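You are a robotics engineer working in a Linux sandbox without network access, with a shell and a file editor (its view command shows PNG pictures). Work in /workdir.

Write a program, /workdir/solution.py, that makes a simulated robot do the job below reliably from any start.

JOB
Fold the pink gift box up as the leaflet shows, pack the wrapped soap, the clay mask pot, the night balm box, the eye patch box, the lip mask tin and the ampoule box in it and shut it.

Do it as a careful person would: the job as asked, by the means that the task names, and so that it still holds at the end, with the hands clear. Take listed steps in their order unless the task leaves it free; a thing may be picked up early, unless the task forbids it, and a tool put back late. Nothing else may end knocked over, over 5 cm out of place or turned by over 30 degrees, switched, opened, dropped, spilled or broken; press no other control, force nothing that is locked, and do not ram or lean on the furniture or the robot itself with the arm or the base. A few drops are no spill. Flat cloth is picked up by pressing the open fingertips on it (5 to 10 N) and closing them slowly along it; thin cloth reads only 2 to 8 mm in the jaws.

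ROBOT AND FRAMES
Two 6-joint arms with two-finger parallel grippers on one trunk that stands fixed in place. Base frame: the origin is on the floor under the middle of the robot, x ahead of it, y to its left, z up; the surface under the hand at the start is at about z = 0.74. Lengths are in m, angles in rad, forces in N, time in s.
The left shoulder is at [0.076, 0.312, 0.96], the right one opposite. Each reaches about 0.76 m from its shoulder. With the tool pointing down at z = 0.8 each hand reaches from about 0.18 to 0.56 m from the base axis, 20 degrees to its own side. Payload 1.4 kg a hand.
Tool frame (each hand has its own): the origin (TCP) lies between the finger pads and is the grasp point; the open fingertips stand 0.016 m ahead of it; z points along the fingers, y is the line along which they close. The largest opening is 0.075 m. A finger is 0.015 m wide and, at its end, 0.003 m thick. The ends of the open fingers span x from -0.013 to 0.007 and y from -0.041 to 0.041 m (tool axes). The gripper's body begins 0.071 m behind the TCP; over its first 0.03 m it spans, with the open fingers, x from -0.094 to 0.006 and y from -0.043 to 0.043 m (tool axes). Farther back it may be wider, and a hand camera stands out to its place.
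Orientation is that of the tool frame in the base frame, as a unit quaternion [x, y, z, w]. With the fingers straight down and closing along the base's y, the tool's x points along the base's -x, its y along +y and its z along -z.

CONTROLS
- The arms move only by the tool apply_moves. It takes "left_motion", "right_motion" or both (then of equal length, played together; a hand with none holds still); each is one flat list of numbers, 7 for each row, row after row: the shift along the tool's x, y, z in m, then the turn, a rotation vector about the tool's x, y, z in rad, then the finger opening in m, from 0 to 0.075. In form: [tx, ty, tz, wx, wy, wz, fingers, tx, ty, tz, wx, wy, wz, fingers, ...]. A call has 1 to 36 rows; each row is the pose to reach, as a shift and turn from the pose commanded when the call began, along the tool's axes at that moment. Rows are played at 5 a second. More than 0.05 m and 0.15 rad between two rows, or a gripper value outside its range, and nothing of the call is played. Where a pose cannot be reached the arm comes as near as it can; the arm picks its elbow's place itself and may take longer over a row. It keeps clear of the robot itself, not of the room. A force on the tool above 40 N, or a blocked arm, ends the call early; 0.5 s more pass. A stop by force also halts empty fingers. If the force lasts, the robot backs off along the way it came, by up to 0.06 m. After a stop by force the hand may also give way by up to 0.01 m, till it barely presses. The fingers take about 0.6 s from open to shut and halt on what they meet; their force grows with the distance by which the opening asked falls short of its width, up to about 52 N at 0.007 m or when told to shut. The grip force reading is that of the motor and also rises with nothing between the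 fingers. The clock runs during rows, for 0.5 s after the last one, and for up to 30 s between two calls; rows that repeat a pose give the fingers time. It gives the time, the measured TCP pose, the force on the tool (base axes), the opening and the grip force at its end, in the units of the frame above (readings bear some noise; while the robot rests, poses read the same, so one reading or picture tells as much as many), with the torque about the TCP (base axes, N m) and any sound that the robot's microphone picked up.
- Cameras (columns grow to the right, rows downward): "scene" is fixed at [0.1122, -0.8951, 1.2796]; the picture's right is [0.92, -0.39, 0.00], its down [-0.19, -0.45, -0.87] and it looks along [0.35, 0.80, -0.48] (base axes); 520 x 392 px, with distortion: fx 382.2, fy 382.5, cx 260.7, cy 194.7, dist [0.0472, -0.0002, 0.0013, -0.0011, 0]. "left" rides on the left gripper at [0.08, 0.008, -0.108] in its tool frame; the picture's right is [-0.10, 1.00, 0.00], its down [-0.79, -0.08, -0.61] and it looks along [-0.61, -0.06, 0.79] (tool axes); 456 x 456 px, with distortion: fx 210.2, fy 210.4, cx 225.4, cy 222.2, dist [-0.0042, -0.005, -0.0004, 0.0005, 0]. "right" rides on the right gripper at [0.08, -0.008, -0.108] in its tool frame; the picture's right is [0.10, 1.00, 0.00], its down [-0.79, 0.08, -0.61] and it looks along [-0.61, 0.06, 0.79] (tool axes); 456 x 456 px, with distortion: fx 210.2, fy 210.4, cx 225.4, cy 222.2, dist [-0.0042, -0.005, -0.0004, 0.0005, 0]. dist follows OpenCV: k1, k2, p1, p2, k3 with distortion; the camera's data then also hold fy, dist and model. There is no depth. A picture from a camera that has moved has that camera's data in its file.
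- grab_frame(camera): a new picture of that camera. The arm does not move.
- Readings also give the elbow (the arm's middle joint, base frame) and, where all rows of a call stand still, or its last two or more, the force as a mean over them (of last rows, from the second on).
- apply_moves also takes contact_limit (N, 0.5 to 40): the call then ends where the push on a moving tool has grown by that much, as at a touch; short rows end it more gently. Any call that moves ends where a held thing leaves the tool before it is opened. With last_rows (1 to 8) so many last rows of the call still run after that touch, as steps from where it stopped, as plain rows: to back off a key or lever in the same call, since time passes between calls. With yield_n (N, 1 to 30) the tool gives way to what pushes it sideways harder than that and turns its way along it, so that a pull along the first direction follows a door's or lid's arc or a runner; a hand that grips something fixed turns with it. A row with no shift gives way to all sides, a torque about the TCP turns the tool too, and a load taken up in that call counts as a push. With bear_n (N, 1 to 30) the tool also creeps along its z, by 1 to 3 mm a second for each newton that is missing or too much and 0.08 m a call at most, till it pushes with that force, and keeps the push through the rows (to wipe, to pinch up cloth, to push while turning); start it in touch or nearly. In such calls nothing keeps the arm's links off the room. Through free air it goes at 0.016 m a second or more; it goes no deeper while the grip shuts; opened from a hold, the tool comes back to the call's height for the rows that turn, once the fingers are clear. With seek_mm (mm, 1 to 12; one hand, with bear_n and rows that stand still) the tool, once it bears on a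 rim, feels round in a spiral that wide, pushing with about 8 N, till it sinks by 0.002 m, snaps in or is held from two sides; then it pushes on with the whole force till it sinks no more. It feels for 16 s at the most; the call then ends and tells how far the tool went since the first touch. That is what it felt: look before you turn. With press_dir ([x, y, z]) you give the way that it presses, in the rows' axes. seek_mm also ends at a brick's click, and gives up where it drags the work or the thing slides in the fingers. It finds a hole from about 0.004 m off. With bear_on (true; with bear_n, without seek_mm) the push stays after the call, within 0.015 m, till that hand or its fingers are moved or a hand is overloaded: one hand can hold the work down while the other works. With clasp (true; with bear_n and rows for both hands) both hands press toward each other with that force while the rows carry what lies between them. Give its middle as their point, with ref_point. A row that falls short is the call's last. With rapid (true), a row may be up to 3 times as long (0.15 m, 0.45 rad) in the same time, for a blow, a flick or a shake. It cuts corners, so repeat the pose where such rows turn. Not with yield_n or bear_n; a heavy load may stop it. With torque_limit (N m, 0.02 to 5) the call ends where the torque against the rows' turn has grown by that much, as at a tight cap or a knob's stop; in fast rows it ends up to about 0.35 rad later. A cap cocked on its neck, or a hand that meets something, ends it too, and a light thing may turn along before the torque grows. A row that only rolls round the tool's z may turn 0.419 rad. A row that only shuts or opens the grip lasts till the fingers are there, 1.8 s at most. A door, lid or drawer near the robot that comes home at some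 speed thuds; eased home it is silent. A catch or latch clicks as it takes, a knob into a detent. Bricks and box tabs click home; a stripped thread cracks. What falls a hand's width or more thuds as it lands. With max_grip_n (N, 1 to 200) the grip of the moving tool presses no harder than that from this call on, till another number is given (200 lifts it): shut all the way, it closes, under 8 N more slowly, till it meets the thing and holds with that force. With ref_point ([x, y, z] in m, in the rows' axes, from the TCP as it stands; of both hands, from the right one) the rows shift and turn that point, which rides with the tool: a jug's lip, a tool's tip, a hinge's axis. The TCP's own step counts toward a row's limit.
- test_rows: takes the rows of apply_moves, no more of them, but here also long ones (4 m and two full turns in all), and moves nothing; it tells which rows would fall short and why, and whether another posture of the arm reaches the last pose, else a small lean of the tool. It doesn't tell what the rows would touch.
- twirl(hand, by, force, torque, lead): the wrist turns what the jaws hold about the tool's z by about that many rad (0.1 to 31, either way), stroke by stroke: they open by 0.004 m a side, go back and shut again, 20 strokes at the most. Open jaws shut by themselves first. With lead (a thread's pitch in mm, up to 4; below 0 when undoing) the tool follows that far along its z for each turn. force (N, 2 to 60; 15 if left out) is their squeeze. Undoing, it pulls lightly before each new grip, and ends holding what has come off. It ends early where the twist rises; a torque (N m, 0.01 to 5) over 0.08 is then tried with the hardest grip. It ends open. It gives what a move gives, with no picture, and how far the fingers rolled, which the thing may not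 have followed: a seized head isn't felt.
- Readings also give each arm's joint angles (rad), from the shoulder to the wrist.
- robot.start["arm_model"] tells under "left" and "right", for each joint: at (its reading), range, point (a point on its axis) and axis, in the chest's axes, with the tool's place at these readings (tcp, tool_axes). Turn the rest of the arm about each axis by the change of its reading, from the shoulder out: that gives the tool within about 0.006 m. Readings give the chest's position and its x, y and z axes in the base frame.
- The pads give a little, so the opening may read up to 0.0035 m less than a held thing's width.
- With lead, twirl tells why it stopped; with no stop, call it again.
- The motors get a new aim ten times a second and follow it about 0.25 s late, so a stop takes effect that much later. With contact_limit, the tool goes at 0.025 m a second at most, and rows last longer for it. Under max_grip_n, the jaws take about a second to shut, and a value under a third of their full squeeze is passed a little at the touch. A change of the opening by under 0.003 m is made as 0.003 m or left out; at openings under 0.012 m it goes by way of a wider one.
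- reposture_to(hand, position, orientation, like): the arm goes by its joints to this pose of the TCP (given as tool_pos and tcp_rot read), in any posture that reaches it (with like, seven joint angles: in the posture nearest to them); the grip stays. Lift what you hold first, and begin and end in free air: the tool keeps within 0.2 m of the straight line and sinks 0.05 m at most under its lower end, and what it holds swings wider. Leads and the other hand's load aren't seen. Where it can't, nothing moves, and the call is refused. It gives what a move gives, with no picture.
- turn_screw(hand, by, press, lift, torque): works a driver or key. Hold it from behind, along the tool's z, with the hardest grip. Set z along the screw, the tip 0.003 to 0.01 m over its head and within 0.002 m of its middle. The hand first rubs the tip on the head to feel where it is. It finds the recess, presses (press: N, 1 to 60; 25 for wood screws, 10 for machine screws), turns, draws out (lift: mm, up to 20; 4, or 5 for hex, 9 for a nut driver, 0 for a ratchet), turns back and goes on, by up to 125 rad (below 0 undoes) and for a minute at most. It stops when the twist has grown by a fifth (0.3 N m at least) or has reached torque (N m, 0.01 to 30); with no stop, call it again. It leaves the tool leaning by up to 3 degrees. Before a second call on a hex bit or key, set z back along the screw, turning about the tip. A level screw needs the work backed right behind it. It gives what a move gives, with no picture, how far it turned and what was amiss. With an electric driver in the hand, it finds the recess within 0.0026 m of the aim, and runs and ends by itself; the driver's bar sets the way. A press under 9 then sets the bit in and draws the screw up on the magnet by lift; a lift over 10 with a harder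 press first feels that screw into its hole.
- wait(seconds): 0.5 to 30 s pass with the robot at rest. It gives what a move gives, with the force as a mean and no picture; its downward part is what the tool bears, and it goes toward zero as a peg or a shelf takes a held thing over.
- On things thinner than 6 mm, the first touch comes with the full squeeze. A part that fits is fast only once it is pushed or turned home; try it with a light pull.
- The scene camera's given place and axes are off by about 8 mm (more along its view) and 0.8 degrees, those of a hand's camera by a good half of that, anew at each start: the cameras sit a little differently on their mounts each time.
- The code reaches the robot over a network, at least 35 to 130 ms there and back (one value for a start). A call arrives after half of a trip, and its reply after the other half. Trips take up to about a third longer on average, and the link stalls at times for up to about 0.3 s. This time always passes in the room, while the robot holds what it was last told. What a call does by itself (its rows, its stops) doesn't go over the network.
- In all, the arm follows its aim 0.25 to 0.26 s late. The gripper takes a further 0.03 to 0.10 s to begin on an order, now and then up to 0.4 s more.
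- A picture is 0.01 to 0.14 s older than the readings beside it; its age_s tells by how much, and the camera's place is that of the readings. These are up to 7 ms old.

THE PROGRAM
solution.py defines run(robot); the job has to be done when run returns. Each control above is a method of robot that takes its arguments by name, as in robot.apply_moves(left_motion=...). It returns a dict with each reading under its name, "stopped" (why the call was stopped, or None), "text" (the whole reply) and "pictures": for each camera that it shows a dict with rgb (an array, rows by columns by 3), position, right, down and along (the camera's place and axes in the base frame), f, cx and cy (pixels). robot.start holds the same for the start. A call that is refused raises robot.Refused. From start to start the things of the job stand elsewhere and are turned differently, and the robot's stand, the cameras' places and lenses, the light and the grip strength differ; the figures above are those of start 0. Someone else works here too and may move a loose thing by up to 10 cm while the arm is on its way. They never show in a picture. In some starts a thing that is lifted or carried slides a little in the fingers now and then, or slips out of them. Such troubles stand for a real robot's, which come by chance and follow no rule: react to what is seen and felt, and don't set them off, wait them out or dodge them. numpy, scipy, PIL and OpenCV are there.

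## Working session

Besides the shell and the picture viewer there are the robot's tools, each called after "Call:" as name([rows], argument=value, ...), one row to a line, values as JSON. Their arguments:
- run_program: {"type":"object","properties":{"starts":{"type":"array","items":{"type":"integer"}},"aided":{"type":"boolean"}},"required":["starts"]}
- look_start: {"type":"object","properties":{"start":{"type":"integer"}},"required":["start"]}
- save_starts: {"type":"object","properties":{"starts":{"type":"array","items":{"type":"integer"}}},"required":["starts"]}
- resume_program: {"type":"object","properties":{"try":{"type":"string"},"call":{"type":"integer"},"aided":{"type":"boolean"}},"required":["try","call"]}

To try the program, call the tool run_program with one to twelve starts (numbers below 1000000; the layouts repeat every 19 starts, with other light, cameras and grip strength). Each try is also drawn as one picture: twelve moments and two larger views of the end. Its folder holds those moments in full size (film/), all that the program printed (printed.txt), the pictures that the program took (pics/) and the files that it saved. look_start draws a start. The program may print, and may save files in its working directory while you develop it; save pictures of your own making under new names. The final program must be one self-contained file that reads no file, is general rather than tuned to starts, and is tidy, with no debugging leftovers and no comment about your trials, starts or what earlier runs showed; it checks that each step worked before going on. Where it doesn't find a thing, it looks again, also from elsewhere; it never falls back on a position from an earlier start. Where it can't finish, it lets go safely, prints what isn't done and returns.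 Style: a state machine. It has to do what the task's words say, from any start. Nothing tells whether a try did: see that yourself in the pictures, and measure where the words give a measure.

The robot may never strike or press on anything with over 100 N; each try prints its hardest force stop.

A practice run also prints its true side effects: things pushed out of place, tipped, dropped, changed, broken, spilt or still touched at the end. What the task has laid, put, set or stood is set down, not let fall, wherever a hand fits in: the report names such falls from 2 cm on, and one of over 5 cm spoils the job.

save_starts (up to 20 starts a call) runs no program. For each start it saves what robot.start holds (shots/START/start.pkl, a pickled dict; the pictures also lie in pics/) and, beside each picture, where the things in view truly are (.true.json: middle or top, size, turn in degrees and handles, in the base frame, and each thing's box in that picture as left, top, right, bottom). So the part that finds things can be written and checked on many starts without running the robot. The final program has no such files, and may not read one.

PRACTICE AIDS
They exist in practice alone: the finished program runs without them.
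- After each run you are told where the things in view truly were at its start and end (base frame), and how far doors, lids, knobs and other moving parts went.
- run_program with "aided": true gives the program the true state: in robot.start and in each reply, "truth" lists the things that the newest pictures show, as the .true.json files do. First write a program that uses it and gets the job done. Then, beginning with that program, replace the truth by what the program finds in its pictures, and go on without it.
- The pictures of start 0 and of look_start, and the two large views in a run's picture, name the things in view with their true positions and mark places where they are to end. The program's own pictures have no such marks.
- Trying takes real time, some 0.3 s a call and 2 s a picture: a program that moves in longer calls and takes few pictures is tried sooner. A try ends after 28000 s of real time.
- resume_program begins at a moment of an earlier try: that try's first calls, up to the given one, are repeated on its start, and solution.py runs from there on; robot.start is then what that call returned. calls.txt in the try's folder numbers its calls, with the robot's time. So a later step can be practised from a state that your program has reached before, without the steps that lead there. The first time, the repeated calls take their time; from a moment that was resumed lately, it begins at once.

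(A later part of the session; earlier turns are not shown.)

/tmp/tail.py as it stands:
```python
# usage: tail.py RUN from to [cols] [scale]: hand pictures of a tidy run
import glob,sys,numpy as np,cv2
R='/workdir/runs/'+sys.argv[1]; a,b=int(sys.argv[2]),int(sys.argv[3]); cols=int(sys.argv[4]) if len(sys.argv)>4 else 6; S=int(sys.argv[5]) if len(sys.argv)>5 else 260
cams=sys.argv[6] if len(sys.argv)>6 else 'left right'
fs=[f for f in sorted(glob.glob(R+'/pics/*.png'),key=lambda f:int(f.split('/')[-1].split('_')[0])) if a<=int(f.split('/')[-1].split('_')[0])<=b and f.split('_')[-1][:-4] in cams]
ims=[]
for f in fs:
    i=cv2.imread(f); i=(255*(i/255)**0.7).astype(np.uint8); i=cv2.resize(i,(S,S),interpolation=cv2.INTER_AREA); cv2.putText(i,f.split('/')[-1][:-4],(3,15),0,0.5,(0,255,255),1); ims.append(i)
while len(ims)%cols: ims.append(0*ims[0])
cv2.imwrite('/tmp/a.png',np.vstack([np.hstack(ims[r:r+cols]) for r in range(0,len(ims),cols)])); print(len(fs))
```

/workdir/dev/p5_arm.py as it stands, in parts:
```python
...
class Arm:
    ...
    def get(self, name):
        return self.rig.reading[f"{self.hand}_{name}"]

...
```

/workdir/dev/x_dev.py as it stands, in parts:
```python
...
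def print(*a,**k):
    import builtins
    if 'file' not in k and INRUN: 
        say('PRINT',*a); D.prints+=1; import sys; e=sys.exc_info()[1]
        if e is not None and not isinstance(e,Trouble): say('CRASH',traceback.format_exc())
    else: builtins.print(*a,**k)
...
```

View /tmp/b.png

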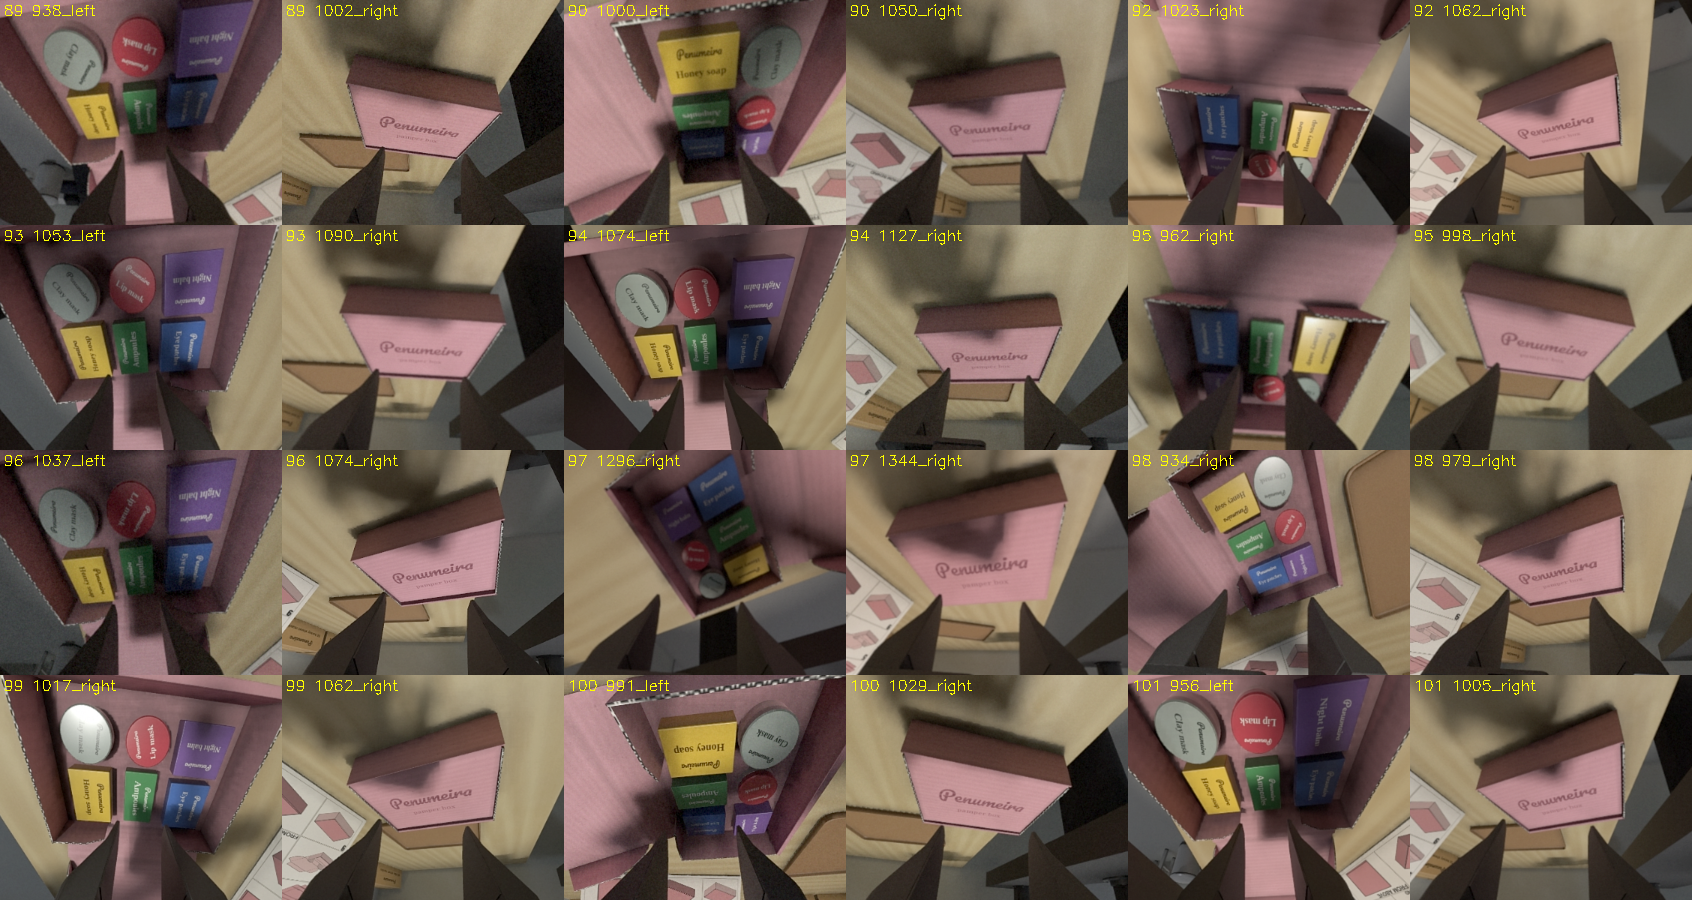

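View /workdir/runs/089_start97/film.png

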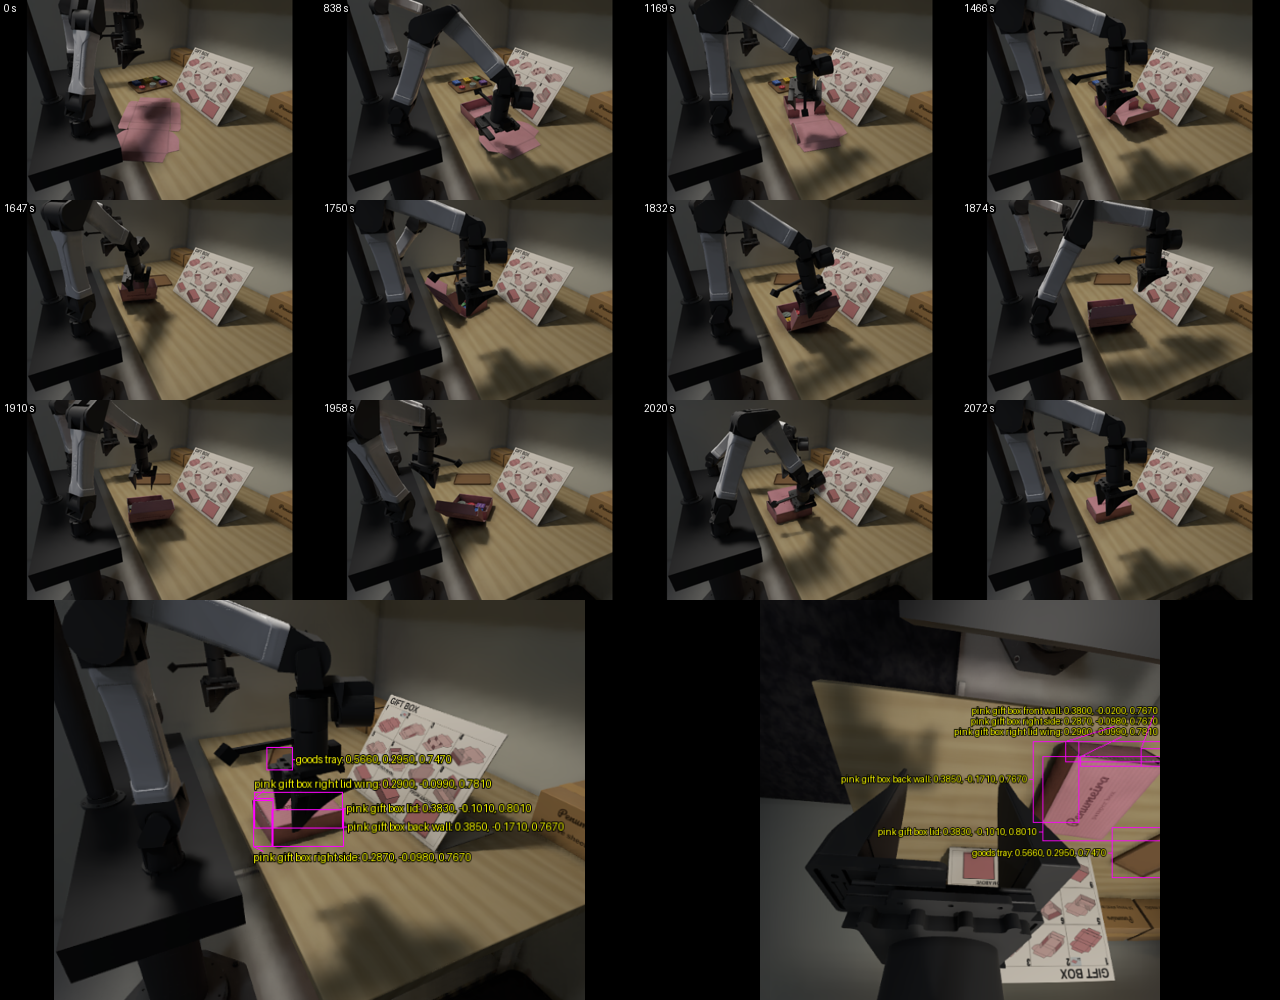

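```bash
cd /workdir
sed -n '/^class Hoist/,$p' dev/p8_wall.py; awk 'NR>=1090' runs/089_start97/calls.txt | cut -c1-110 | head -130
```

```text
class Hoist(Stroke):
    """The fingers pinch a wing, which turns between them, and raise the lid and the back wall."""
    watched, outcomes = (0.0, -0.08), [choices(5.0, back=(0, 70), lid=(-10, 20))]

    def __init__(self, box, wing, pitch, last):
        box = box.folded({wing: box.folds[wing] + 0.15})        # held inwards, it stays folded
        self.box, self.wing, sign = box, wing, PANELS[wing].out[0]
        self.first, self.last = raised(box, "back"), last
        self.spot = WING_CORNER * [sign, 1, 1]
        self.axes = (box.frame()[:3, :3] @ turn([0, 1, 0], sign * (math.pi / 2 - box.folds[wing]))
                     @ upright(-90, pitch))

    def pose(self, back, lift=0.0):
        T = self.box.folded({"back": math.radians(back)}).frames()[self.wing]
        return tool_at(carry(T, self.spot) + lift * UP, self.axes, [0.001, 0.0, 0.009])

    def hover(self):
        return self.pose(self.first, 0.07), 0.04

    def poses(self):
        return [self.hover()[0], self.pose(self.first), self.pose(40, 0.055), self.pose(self.last)]

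    def play(self, arm):
        arm.move(self.pose(self.first, 0.03), hold=1)
        arm.settle()
        arm.move(self.pose(self.first), step=0.015, hold=1)
        arm.move(width=0, hold=2, max_grip_n=4)
        arm.move(*[self.pose(a, 0.005) for a in np.linspace(self.first, self.last, 18)], hold=3)
        arm.move(*[self.pose(a, 0.005) for a in np.linspace(self.last, 40, 9)])
        arm.move(width=0.016, hold=1, max_grip_n=200)
        arm.move(shifted(arm.goal, -0.05 * self.axes[:, 2]))


def hoist_back(rig):
    return perform(rig, Hoist, {(wing, pitch, last): 0.1 * abs(pitch) + 0.25 * (82 - last)
                                for wing in WINGS for pitch in (0, 12, -12, 22)
                                for last in (82, 72, 62)},
                   rig.holds([("floor", 0.02), ("floor", 0.04)], [{"back": math.radians(78)}]),
                   arms=[rig.right])


class Tap(Stroke):
    """The shut fingers push a wing inwards, so that it passes inside the side."""

    def __init__(self, box, name, aside, pitch):
        sign = PANELS[name].out[0]
        self.spot = carry(box.frames()[name], WING_CORNER * [sign, 1, 1])
        self.inward = -sign * box.frame()[:3, 0]
        self.axes = box.frame()[:3, :3] @ upright(90 + 90 * sign + aside, pitch)
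        self.expect(name, 80, 105)

    def poses(self):
        return [tool_at(self.spot + depth * self.inward + height * UP, self.axes)
                for depth, height in ((-0.025, 0.075), (-0.025, 0.0), (0.016, 0.0))]

    def hover(self):
        return self.poses()[0], 0.0

    def play(self, arm):
        over, beside, within = self.poses()
        arm.move(beside, step=0.02, hold=1)
        arm.settle(0.003)
        arm.move(within, beside, step=0.006)
        arm.move(over)


def tap_wing(rig, name):
    return perform(rig, lambda box, *kind: Tap(box, name, *kind),
                   {(aside, pitch): 0.02 * abs(aside) + 0.1 * abs(pitch)
                    for aside in (0, 45, -45, 90, -90) for pitch in (0, 15, -15, -30)
                    if not touches(Tap(rig.model, name, aside, pitch).poses(), 0.0,
                                   rig.model.rims(name, "lid"), 0.003)}, arms=[rig.right])


class Nudge:
    """The shut fingers lean over the front wall. They back the box, and then push the flap in."""

    def __init__(self, box, side, pitch):
        self.crease, self.side, self.pitch = Crease(box, "front"), side, pitch

    def at(self, v, z, slant=60):
        return tool_at(self.crease.point + (v - 0.0745) * self.crease.out + z * UP,
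                       self.crease.grip(slant, self.side, self.pitch),
                       [0.0015, self.side * PAD, TIP[2]])

    def on(self, gape, fold, clear=0.0):
        """For the angle by which the lid is still open, and that of the flap."""
        v, z, _ = (0.142 * heading(gape) + 0.029 * heading(gape - fold)
                   + clear * heading(gape - fold + 90) + [-0.0765, 0.052, 0.0])
        return self.at(v, z)

    def poses(self):
        return [self.at(0.078, 0.032, 46), self.at(0.115, 0.04, 46), self.at(0.125, 0.14),
                self.on(30, 45, 0.045), self.at(0.054, 0.068)]


class Shut(Stroke):
    """The shut fingers get behind the lid's end and stand it up. Then they go down to its hinge and
    astride it: one backs the back wall, and the other lowers the lid while the other hand pushes
    the flap in."""
    LEAN, GAPE = 38, 30
    watched = (0.0, -0.03)
    outcomes = [choices(5.0, back=(0, 90), lid=(0, 95)), choices(5.0, flap=(10, 95))]

    def __init__(self, box, side, pitch):
        self.crease, self.side, self.pitch = Crease(box, "back"), side, pitch
        back, lid = raised(box, "back"), raised(box, "lid")
        self.stay = 30.0 * (back + lid > 70)
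        self.stages = [(min(back + 0.87 * (slant - back - lid), 90), slant,
                        np.interp(slant, [60, 100], [0.012, 0.025]))
                       for slant in np.arange(back + lid, 108, 4) if back + lid < 90]
        back, slant, _ = self.stages[-1] if self.stages else (back, back + lid, None)
        lid, depth = slant - back, np.interp(back, [70, 88], [0.118, 0.097])
        self.stages += [(angle, angle + lid, depth) for angle in np.linspace(back, 90, 6)]
        self.stages += [(90, slant, 0.097) for slant in np.linspace(90 + lid, 178 - self.GAPE, 6)]

    def held(self, point, width):
        """With the front fingertip at a point."""
        return tool_at(point, self.crease.grip(90 - self.LEAN, self.side, self.pitch),
                       [0.0015, self.side * width / 2, TIP[2]]), width

    def behind(self, back, slant, depth, clear=0.0):
        """For the angles of the back wall and of the lid over the table, that far from its end."""
        edge, along = self.crease.at(0.052, back), max(slant, 90 - self.LEAN)
        point = (edge + 0.142 * self.crease.way(slant) - depth * self.crease.way(along)
                 + (PAD + clear) * self.crease.way(along - 90))
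        return self.held(point, np.clip(1.6 * (point[2] - TABLE - 0.015), 0, OPEN) * (depth > 0.05))

    def astride(self, gape, width=0.058):
        """For the angle by which the lid is still open."""
        return self.held(self.crease.point - 0.047 * self.crease.out
                         + (0.0528 + 0.047 * math.tan(math.radians(gape))) * UP, width)

    def hover(self):
        T, width = self.behind(*self.stages[0], 0.022)
        return shifted(T, -0.07 * T[:3, 2]), width

    def poses(self):
        rows = [self.hover(), self.behind(*self.stages[0], 0.022),
                *(self.behind(*stage) for stage in self.stages[:-11:3]),
                *(self.astride(gape) for gape in (55, self.GAPE, -10))]
        return [T for T, _ in rows]

    def play(self, arm, aid):
        rig, other = arm.rig, arm.other
        backing, low, high, over, _ = Nudge(rig.box, *aid.kind).poses()
        rig.join(other, high, 0.0)
        other.move(low, shifted(backing, -0.012 * self.crease.out), step=0.02, hold=1)
        other.settle(0.002)
        other.move(backing, step=0.006)
        arm.move(self.behind(*self.stages[0], 0.022), step=0.025, hold=1)
        arm.settle(0.003)
        arm.move(*[self.behind(*stage) for stage in self.stages], step=0.015)
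        arm.move(self.astride(self.GAPE), step=0.005, hold=1)
        if arm.get("force")[2] > 8:
            self.give_up(arm)
        other.move(low, high, over, step=0.025, hold=1)
        rig.estimate.assume("back", math.radians(89), 0.03)
        rig.estimate.assume("lid", math.radians(90 - self.GAPE), 0.1)
        lag = 0.0                       # by how much the lid stands higher than is asked for
        for _ in range(3):
            rig.estimate.loosen(0.05, "flap")
            with contextlib.suppress(Trouble):
                rig.glance(other, [choices(2.0, lid=(42, 78))])
            gape = 180 - raised(rig.box, "back") - raised(rig.box, "lid")
            before, self.crease = self.crease, Crease(rig.box, "back")
            if abs(gape - self.GAPE) < 3.5 and math.dist(self.crease.point, before.point) < 0.005:
                break
            if abs(gape - self.GAPE) > 14:
                self.give_up(arm)
            lag = np.clip(lag + 0.7 * (gape - self.GAPE), -9, 9)
            arm.move(self.astride(self.GAPE - lag), step=0.005, hold=1)
            gape = self.GAPE + 0.3 * (gape - self.GAPE)
        self.close(arm, Nudge(rig.box, *aid.kind), gape, lag)

    def release(self, arm, *gapes):
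        """Leave the lid, which stands up again unless it is shut."""
        arm.move(*[self.astride(gape, 0.07) for gape in gapes], step=0.015)
        arm.rig.estimate.assume("back", math.radians(80), 0.2)
        arm.rig.estimate.assume("lid", math.radians(45), 0.5)

    def give_up(self, arm):
        self.release(arm, 55, 65)
        raise Trouble("the lid doesn't come down")

    def close(self, arm, nudge, gape, lag):
        other, fold = arm.other, raised(arm.rig.box, "flap")
        more = 0.002 * np.clip(arm.rig.tries["Shut", "back", "lid"] - 2, 0, 2)  # deeper at a retry
        other.move(nudge.on(gape, fold, 0.02), hold=1)
        other.settle()
        other.move(*[nudge.on(gape, angle) for angle in np.linspace(fold + 7, 110, 5)],
                   step=0.008, hold=1)
        other.settle()
        for gape, v, z in ((24, 0.053, 0.079), (18, 0.054, 0.068), (13, 0.058, 0.06)):
            arm.move(self.astride(gape - lag))
            other.move(nudge.at(v - more, z), step=0.008, hold=1)
            other.settle(0.002)
        arm.move(self.astride(6 - lag), hold=1)
        other.move(nudge.at(0.09, 0.075), nudge.at(0.12, 0.1), step=0.015)
        free = arm.get("force")[2]
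        for gape in range(0, -21, -5):
            arm.move(self.astride(gape - lag), step=0.004, hold=1)
            if arm.get("force")[2] > max(free, 3) + 6:
                break
        self.release(arm, 0, 55)


def shut_lid(rig):
    kinds = {(side, pitch): 0.1 * abs(pitch) for side in (1, -1) for pitch in (0, -15, -28)}
    nudges = [Way(rig.left, Nudge(rig.model, side, pitch).poses(), 0.1 * abs(pitch),
                  kind=(side, pitch), beside=slice(-2, None))
              for side in (1, -1) for pitch in (0, 15, -15, 28, -28)]
    return perform(rig, Shut, kinds, aids=nudges, arms=[rig.right])
1090 1713.8 s apply_moves
1091 1715.0 s apply_moves
1092 1716.0 s apply_moves
1093 1720.0 s apply_moves
1094 1720.9 s apply_moves
1095 1724.8 s apply_moves
1096 1724.8 s grab_frame
1097 1724.9 s grab_frame
1098 1729.1 s apply_moves
1099 1732.3 s apply_moves
1100 1733.9 s apply_moves
1101 1737.8 s apply_moves
1102 1743.4 s apply_moves
1103 1744.4 s apply_moves
1104 1746.0 s apply_moves
1105 1747.0 s apply_moves
1106 1749.6 s apply_moves
1107 1749.7 s grab_frame
1108 1749.7 s grab_frame
1109 1754.7 s apply_moves
1110 1758.3 s apply_moves
1111 1758.4 s grab_frame
1112 1758.5 s grab_frame
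1113 1760.4 s apply_moves
1114 1764.2 s apply_moves
1115 1765.2 s apply_moves
1116 1767.4 s apply_moves
1117 1767.5 s grab_frame
1118 1767.6 s grab_frame
1119 1771.4 s apply_moves
1120 1774.5 s apply_moves
1121 1776.1 s apply_moves
1122 1779.6 s apply_moves
1123 1783.8 s apply_moves
1124 1785.0 s apply_moves
1125 1786.0 s apply_moves
1126 1787.0 s apply_moves
1127 1792.2 s apply_moves
1128 1792.3 s grab_frame
1129 1792.4 s grab_frame
1130 1794.9 s apply_moves
1131 1796.5 s apply_moves
1132 1800.4 s apply_moves
1133 1803.2 s apply_moves
1134 1804.2 s apply_moves
1135 1805.2 s apply_moves
1136 1806.8 s apply_moves
1137 1807.7 s apply_moves
1138 1808.7 s apply_moves
1139 1810.3 s apply_moves
1140 1810.4 s grab_frame
1141 1810.5 s grab_frame
1142 1816.1 s apply_moves
1143 1819.7 s apply_moves
1144 1819.8 s grab_frame
1145 1819.8 s grab_frame
1146 1821.6 s apply_moves
1147 1825.0 s apply_moves
1148 1826.0 s apply_moves
1149 1830.4 s apply_moves
1150 1831.3 s apply_moves
1151 1831.4 s grab_frame
1152 1831.5 s grab_frame
1153 1833.4 s apply_moves
1154 1837.4 s apply_moves
1155 1838.8 s apply_moves
1156 1840.4 s apply_moves
1157 1844.3 s apply_moves
1158 1846.8 s apply_moves
1159 1848.2 s apply_moves
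1160 1849.2 s apply_moves
1161 1852.3 s apply_moves
1162 1852.4 s grab_frame
1163 1852.5 s grab_frame
1164 1854.0 s apply_moves
1165 1860.0 s apply_moves
1166 1860.1 s grab_frame
1167 1860.2 s grab_frame
1168 1861.5 s apply_moves
1169 1862.7 s apply_moves
1170 1863.7 s apply_moves
1171 1865.7 s apply_moves
1172 1866.5 s apply_moves
1173 1868.7 s apply_moves
1174 1869.9 s apply_moves
1175 1870.0 s grab_frame
1176 1870.1 s grab_frame
1177 1873.9 s apply_moves
1178 1874.0 s grab_frame
1179 1874.1 s grab_frame
1180 1875.8 s apply_moves
1181 1879.2 s apply_moves
1182 1880.2 s apply_moves
1183 1881.6 s apply_moves
1184 1881.7 s grab_frame
1185 1881.8 s grab_frame
1186 1885.8 s apply_moves
1187 1885.8 s grab_frame
1188 1885.9 s grab_frame
1189 1887.7 s apply_moves
1190 1891.0 s apply_moves
1191 1892.0 s apply_moves
1192 1893.6 s apply_moves
1193 1893.7 s grab_frame
1194 1893.8 s grab_frame
1195 1896.6 s apply_moves
1196 1898.2 s apply_moves
1197 1902.1 s apply_moves
1198 1903.8 s apply_moves
1199 1904.8 s apply_moves
1200 1905.8 s apply_moves
1201 1907.0 s apply_moves
1202 1908.0 s apply_moves
1203 1909.4 s apply_moves
1204 1909.5 s grab_frame
1205 1909.6 s grab_frame
1206 1911.3 s apply_moves
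1207 1914.5 s apply_moves
1208 1915.5 s apply_moves
1209 1915.6 s grab_frame
1210 1915.7 s grab_frame
1211 1917.0 s apply_moves
1212 1918.2 s apply_moves
1213 1919.2 s apply_moves
1214 1921.4 s apply_moves
1215 1923.8 s apply_moves
1216 1924.8 s apply_moves
1217 1924.9 s grab_frame
1218 1925.0 s grab_frame
1219 1930.7 s apply_moves
```

```bash
cd /workdir; ls runs/089_start97/pics/*scene.png | xargs -n1 basename | sort -n | tail -48 | tr '\n' ' '; cat /tmp/sc.py; python3 /tmp/tail.py 089_start97 1040 1175 6 300 "left right"; cp /tmp/a.png /tmp/b.png
```

```text
939_scene.png 941_scene.png 945_scene.png 960_scene.png 976_scene.png 989_scene.png 1006_scene.png 1022_scene.png 1033_scene.png 1050_scene.png 1068_scene.png 1080_scene.png 1100_scene.png 1105_scene.png 1110_scene.png 1113_scene.png 1121_scene.png 1124_scene.png 1127_scene.png 1135_scene.png 1146_scene.png 1150_scene.png 1156_scene.png 1167_scene.png 1179_scene.png 1183_scene.png 1190_scene.png 1201_scene.png 1205_scene.png 1214_scene.png 1217_scene.png 1223_scene.png 1226_scene.png 1232_scene.png 1243_scene.png 1248_scene.png 1256_scene.png 1259_scene.png 1265_scene.png 1274_scene.png 1277_scene.png 1285_scene.png 1297_scene.png 1302_scene.png 1313_scene.png 1316_scene.png 1338_scene.png 1345_scene.png import glob,sys,numpy as np,cv2
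R='/workdir/runs/'+sys.argv[1]; ns=eval(sys.argv[2]); x0,y0,x1,y1=eval(sys.argv[3]); cols=int(sys.argv[4]); k=float(sys.argv[5])
ims=[]
for n in ns:
    i=cv2.imread(f'{R}/pics/{n:03d}_scene.png')[y0:y1,x0:x1]; i=(255*(i/255)**0.7).astype(np.uint8); i=cv2.resize(i,None,fx=k,fy=k,interpolation=cv2.INTER_CUBIC); cv2.putText(i,str(n),(3,15),0,0.5,(0,255,255),1); ims.append(i)
while len(ims)%cols: ims.append(0*ims[0])
cv2.imwrite('/tmp/a.png',np.vstack([np.hstack(ims[r:r+cols]) for r in range(0,len(ims),cols)]))
21
```

View /tmp/b.png

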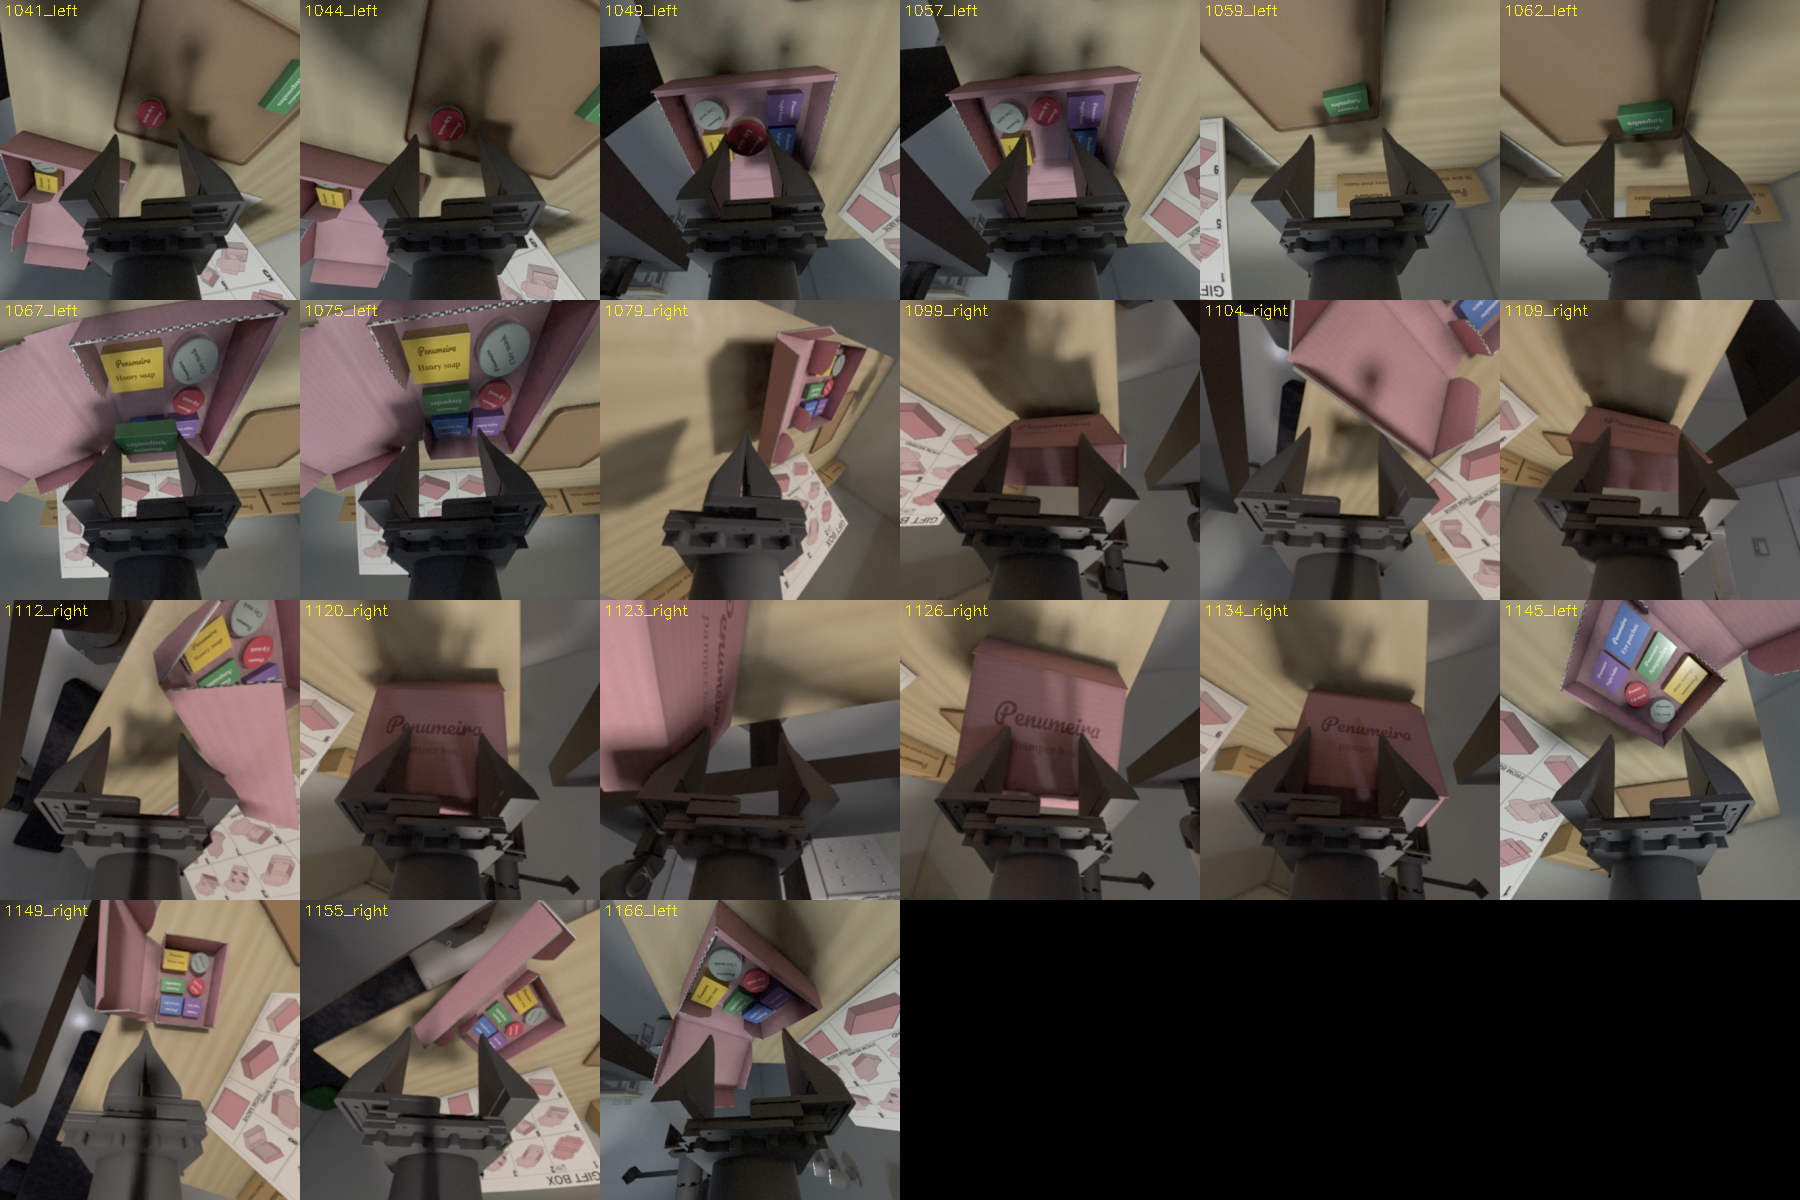

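```bash
cd /workdir; python3 /tmp/sc.py 089_start97 "[1050,1068,1080,1100,1105,1110,1113,1121,1124,1127,1135,1146,1150,1156,1167,1179]" "(110,80,350,290)" 4 1.9; cp /tmp/a.png /tmp/b.png; awk 'NR>=1040 && NR<=1075' runs/089_start97/calls.txt | cut -c1-110 | tr '\n' ';'; cat dev/y.sh; ls dev; cat runs/089_start97/pics/1079_right.json
```

```text
1040 1612.8 s apply_moves;1041 1612.9 s grab_frame;1042 1613.0 s grab_frame;1043 1615.4 s apply_moves;1044 1617.8 s apply_moves;1045 1619.0 s apply_moves;1046 1620.4 s apply_moves;1047 1628.2 s apply_moves;1048 1630.1 s apply_moves;1049 1631.7 s apply_moves;1050 1633.5 s apply_moves;1051 1634.7 s apply_moves;1052 1635.9 s apply_moves;1053 1636.0 s test_rows;1054 1637.0 s apply_moves;1055 1640.2 s apply_moves;1056 1640.2 s test_rows;1057 1641.3 s apply_moves;1058 1642.1 s apply_moves;1059 1644.5 s apply_moves;1060 1647.1 s apply_moves;1061 1647.1 s grab_frame;1062 1647.2 s grab_frame;1063 1651.6 s apply_moves;1064 1656.6 s apply_moves;1065 1657.8 s apply_moves;1066 1657.9 s grab_frame;1067 1658.0 s grab_frame;1068 1662.3 s apply_moves;1069 1668.5 s apply_moves;1070 1669.7 s apply_moves;1071 1669.8 s grab_frame;1072 1669.9 s grab_frame;1073 1679.4 s apply_moves;1074 1679.5 s grab_frame;1075 1679.6 s grab_frame;#!/bin/bash
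# usage: y.sh < experiment  (all tidy parts + harness + main(rig))
cd /workdir; cat dev/p[1-9]*_*.py dev/x_dev.py - > solution.py; python3 -m py_compile solution.py
an1.py
an2.py
at.sh
base0.py
bh.py
cl.py
e_scrape.py
ed.py
fitk.py
fitk2.py
fl.sh
keep.py
keep_e065.py
keep_e069.py
keep_hoist.py
keep_shut.py
kin0.py
last.sh
lib.py
lid.sh
looks.sh
mont.py
old_claw.py
old_x_dev.txt
p1_core.py
p2_box.py
p3_see.py
p4_know.py
p5_arm.py
p5_room.py
p6_rig.py
p7_fold.py
p8_wall.py
p9_pack.py
p9z_job.py
pk.sh
rect.py
rl.py
seq.sh
show.py
shut.py
sum.sh
t1.py
t10.py
t11.py
t12.py
t13.py
t14.py
t15.py
t16.py
t17.py
t18.py
t19.py
t2.py
t20.py
t3.py
t4.py
t5.py
t6.py
t7.py
t8.py
t9.py
tidy.sh
tilt.py
top.py
tr.sh
x.sh
x_bot.py
x_dev.py
y.sh
{"position": [0.2823, -0.421, 0.9251], "right": [-0.167, 0.8026, 0.5727], "down": [0.7762, -0.2511, 0.5783], "along": [0.6079, 0.5412, -0.581], "f": 210.2, "cx": 225.4, "cy": 222.2, "fy": 210.4, "dist": [-0.0042, -0.005, -0.0004, 0.0005, 0], "model": "radial", "age_s": 0.093}
```

View /tmp/b.png

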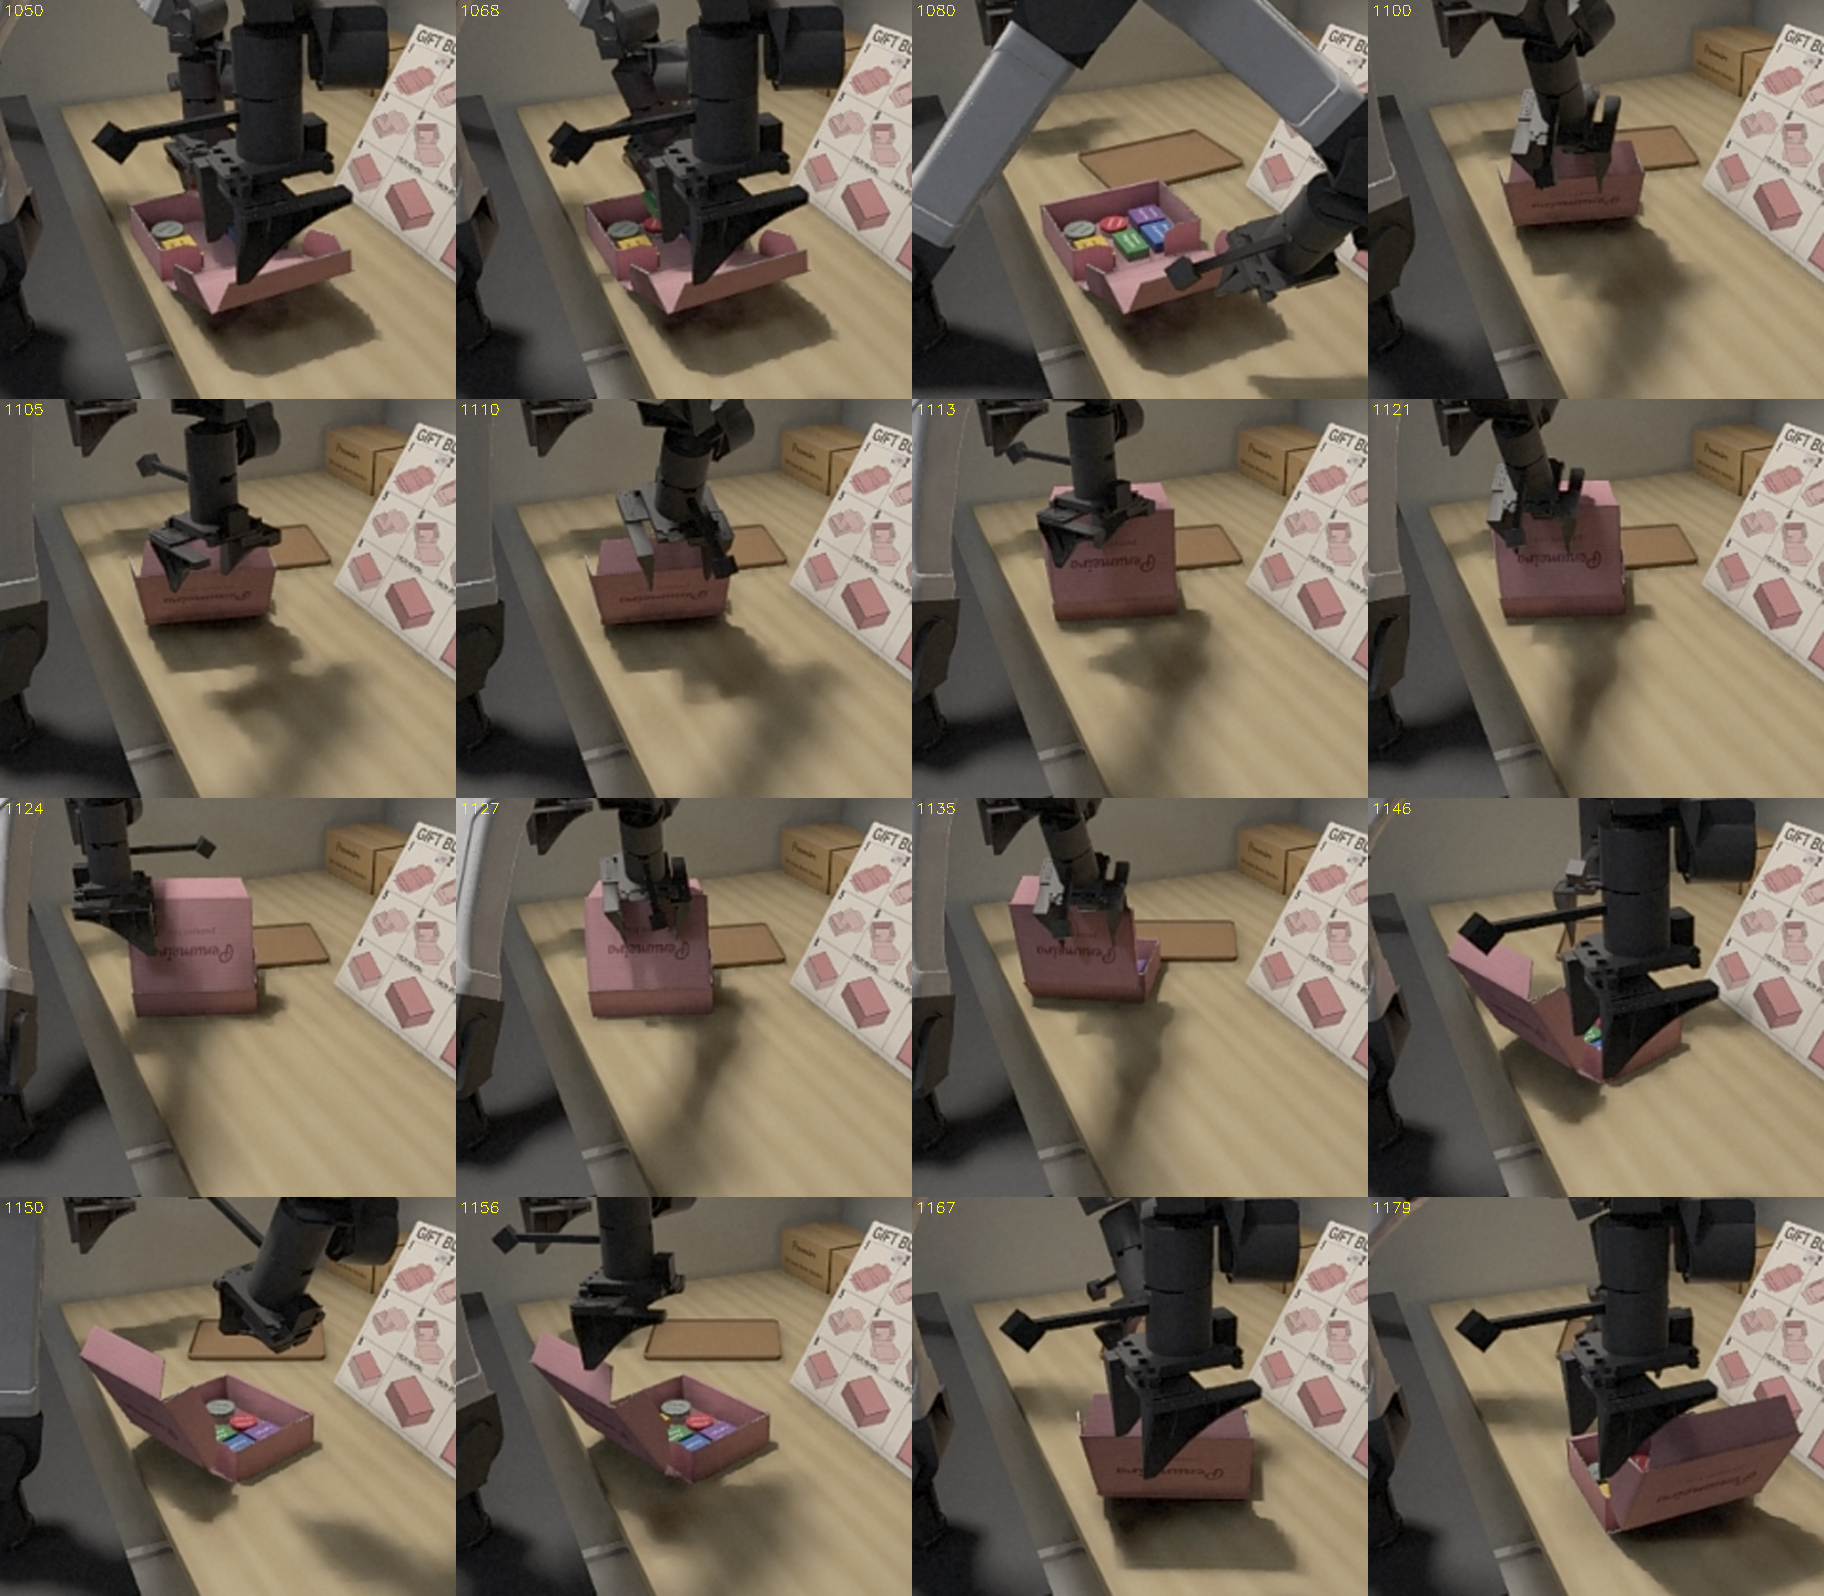

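```bash
cd /workdir; cat > /tmp/probe.py <<'E'
def run(robot):
    s = robot.start
    for k in s:
        if k.endswith(("tool_pos", "tcp_rot", "force", "width")) or k in ("stopped",):
            print(k, s[k])
    for c in ("scene", "left", "right"):
        r = robot.grab_frame(camera=c)
        for t in r.get("truth") or []:
            if c == "scene" or "lid" in str(t): print(c, str(t)[:170])
E
cp /tmp/probe.py solution.py; sed -n '/def back_out/,/^    def [a-z]*(/p' dev/p5_arm.py; sed -n '/^def perform/,/^class/p' dev/p7_fold.py
```

```text
    def back_out(self):
        """Take a short step that the robot allows: up, back along the fingers, and away from the
        other arm."""
        low = carry(self.goal, TIP)[2] < TABLE + 0.1
        wanted = unit(1.5 * UP - self.goal[:3, 2] if low
                      else (self.berth - self.goal)[:3, 3] + 0.01 * UP)
        ways = np.vstack([wanted, AROUND[AROUND[:, 2] > -0.1 * (not low) - 0.01]])
        poses = np.array([shifted(self.goal, 0.035 * way) for way in ways])
        merit = ways @ wanted + self.reaches(poses) + [40 * min(self.gap([T]), 0.02) for T in poses]
        for T in poses[np.argsort(-merit)]:
            rows = self.motion([(self.motor_pose(T), self.width)])
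            if "fall short" not in self.rig.call("test_rows", **rows)["text"]:
                return self.move(T, step=0.02)
def perform(rig, plan, kinds, pins=None, aids=None, arms=None):
    """Make the best of some kinds of a stroke that plan gives for a box and a kind. Meanwhile the
    other hand holds the box down by one of the pins, and helps by one of the aids, if any are
    given. It tells whether there was room for that."""
    if not kinds:
        return False
    strokes = {kind: plan(rig.model, *kind) for kind in kinds}
    ways = [Way(arm, stroke.poses(), kinds[kind], kind=kind, elbow=stroke.elbow)
            for kind, stroke in strokes.items() for arm in arms or rig.arms.values()]
    groups, stroke = [group for group in (pins, aids) if group is not None], strokes[ways[0].kind]
    deed = (type(stroke).__name__, *stroke.outcomes[0][0])
    unrest = max(rig.tries[deed] - 1, 0)
    for way in itertools.chain(ways, *groups):          # what keeps failing is tried in other ways
        way.cost += min(2 * unrest, 8) * rig.dice.random()
    team = rig.station(ways, groups, stroke.footing, 1.5 * unrest - stroke.stay)
    rig.tries[deed] += 2                                # a stroke that breaks off counts double
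    if not team:
        return False
    way, *helps = team
    arm, stroke = way.arm, plan(rig.box, *way.kind)
    rig.unseen = arm, stroke
    if pins:
        rig.pin(helps[0], 15.0)
        rig.join(arm, *stroke.hover())
    else:
        rig.clear_for(arm, rig.place @ way.poses)
        rig.reach(arm, *stroke.hover())
    rig.glance(arm)
    plan(rig.box, *way.kind).play(arm, *helps[1 if pins else 0:])
    if pins:
        rig.unpin(helps[0])
    rig.tries[deed] -= 1
    return True


class Claw(Stroke):
```

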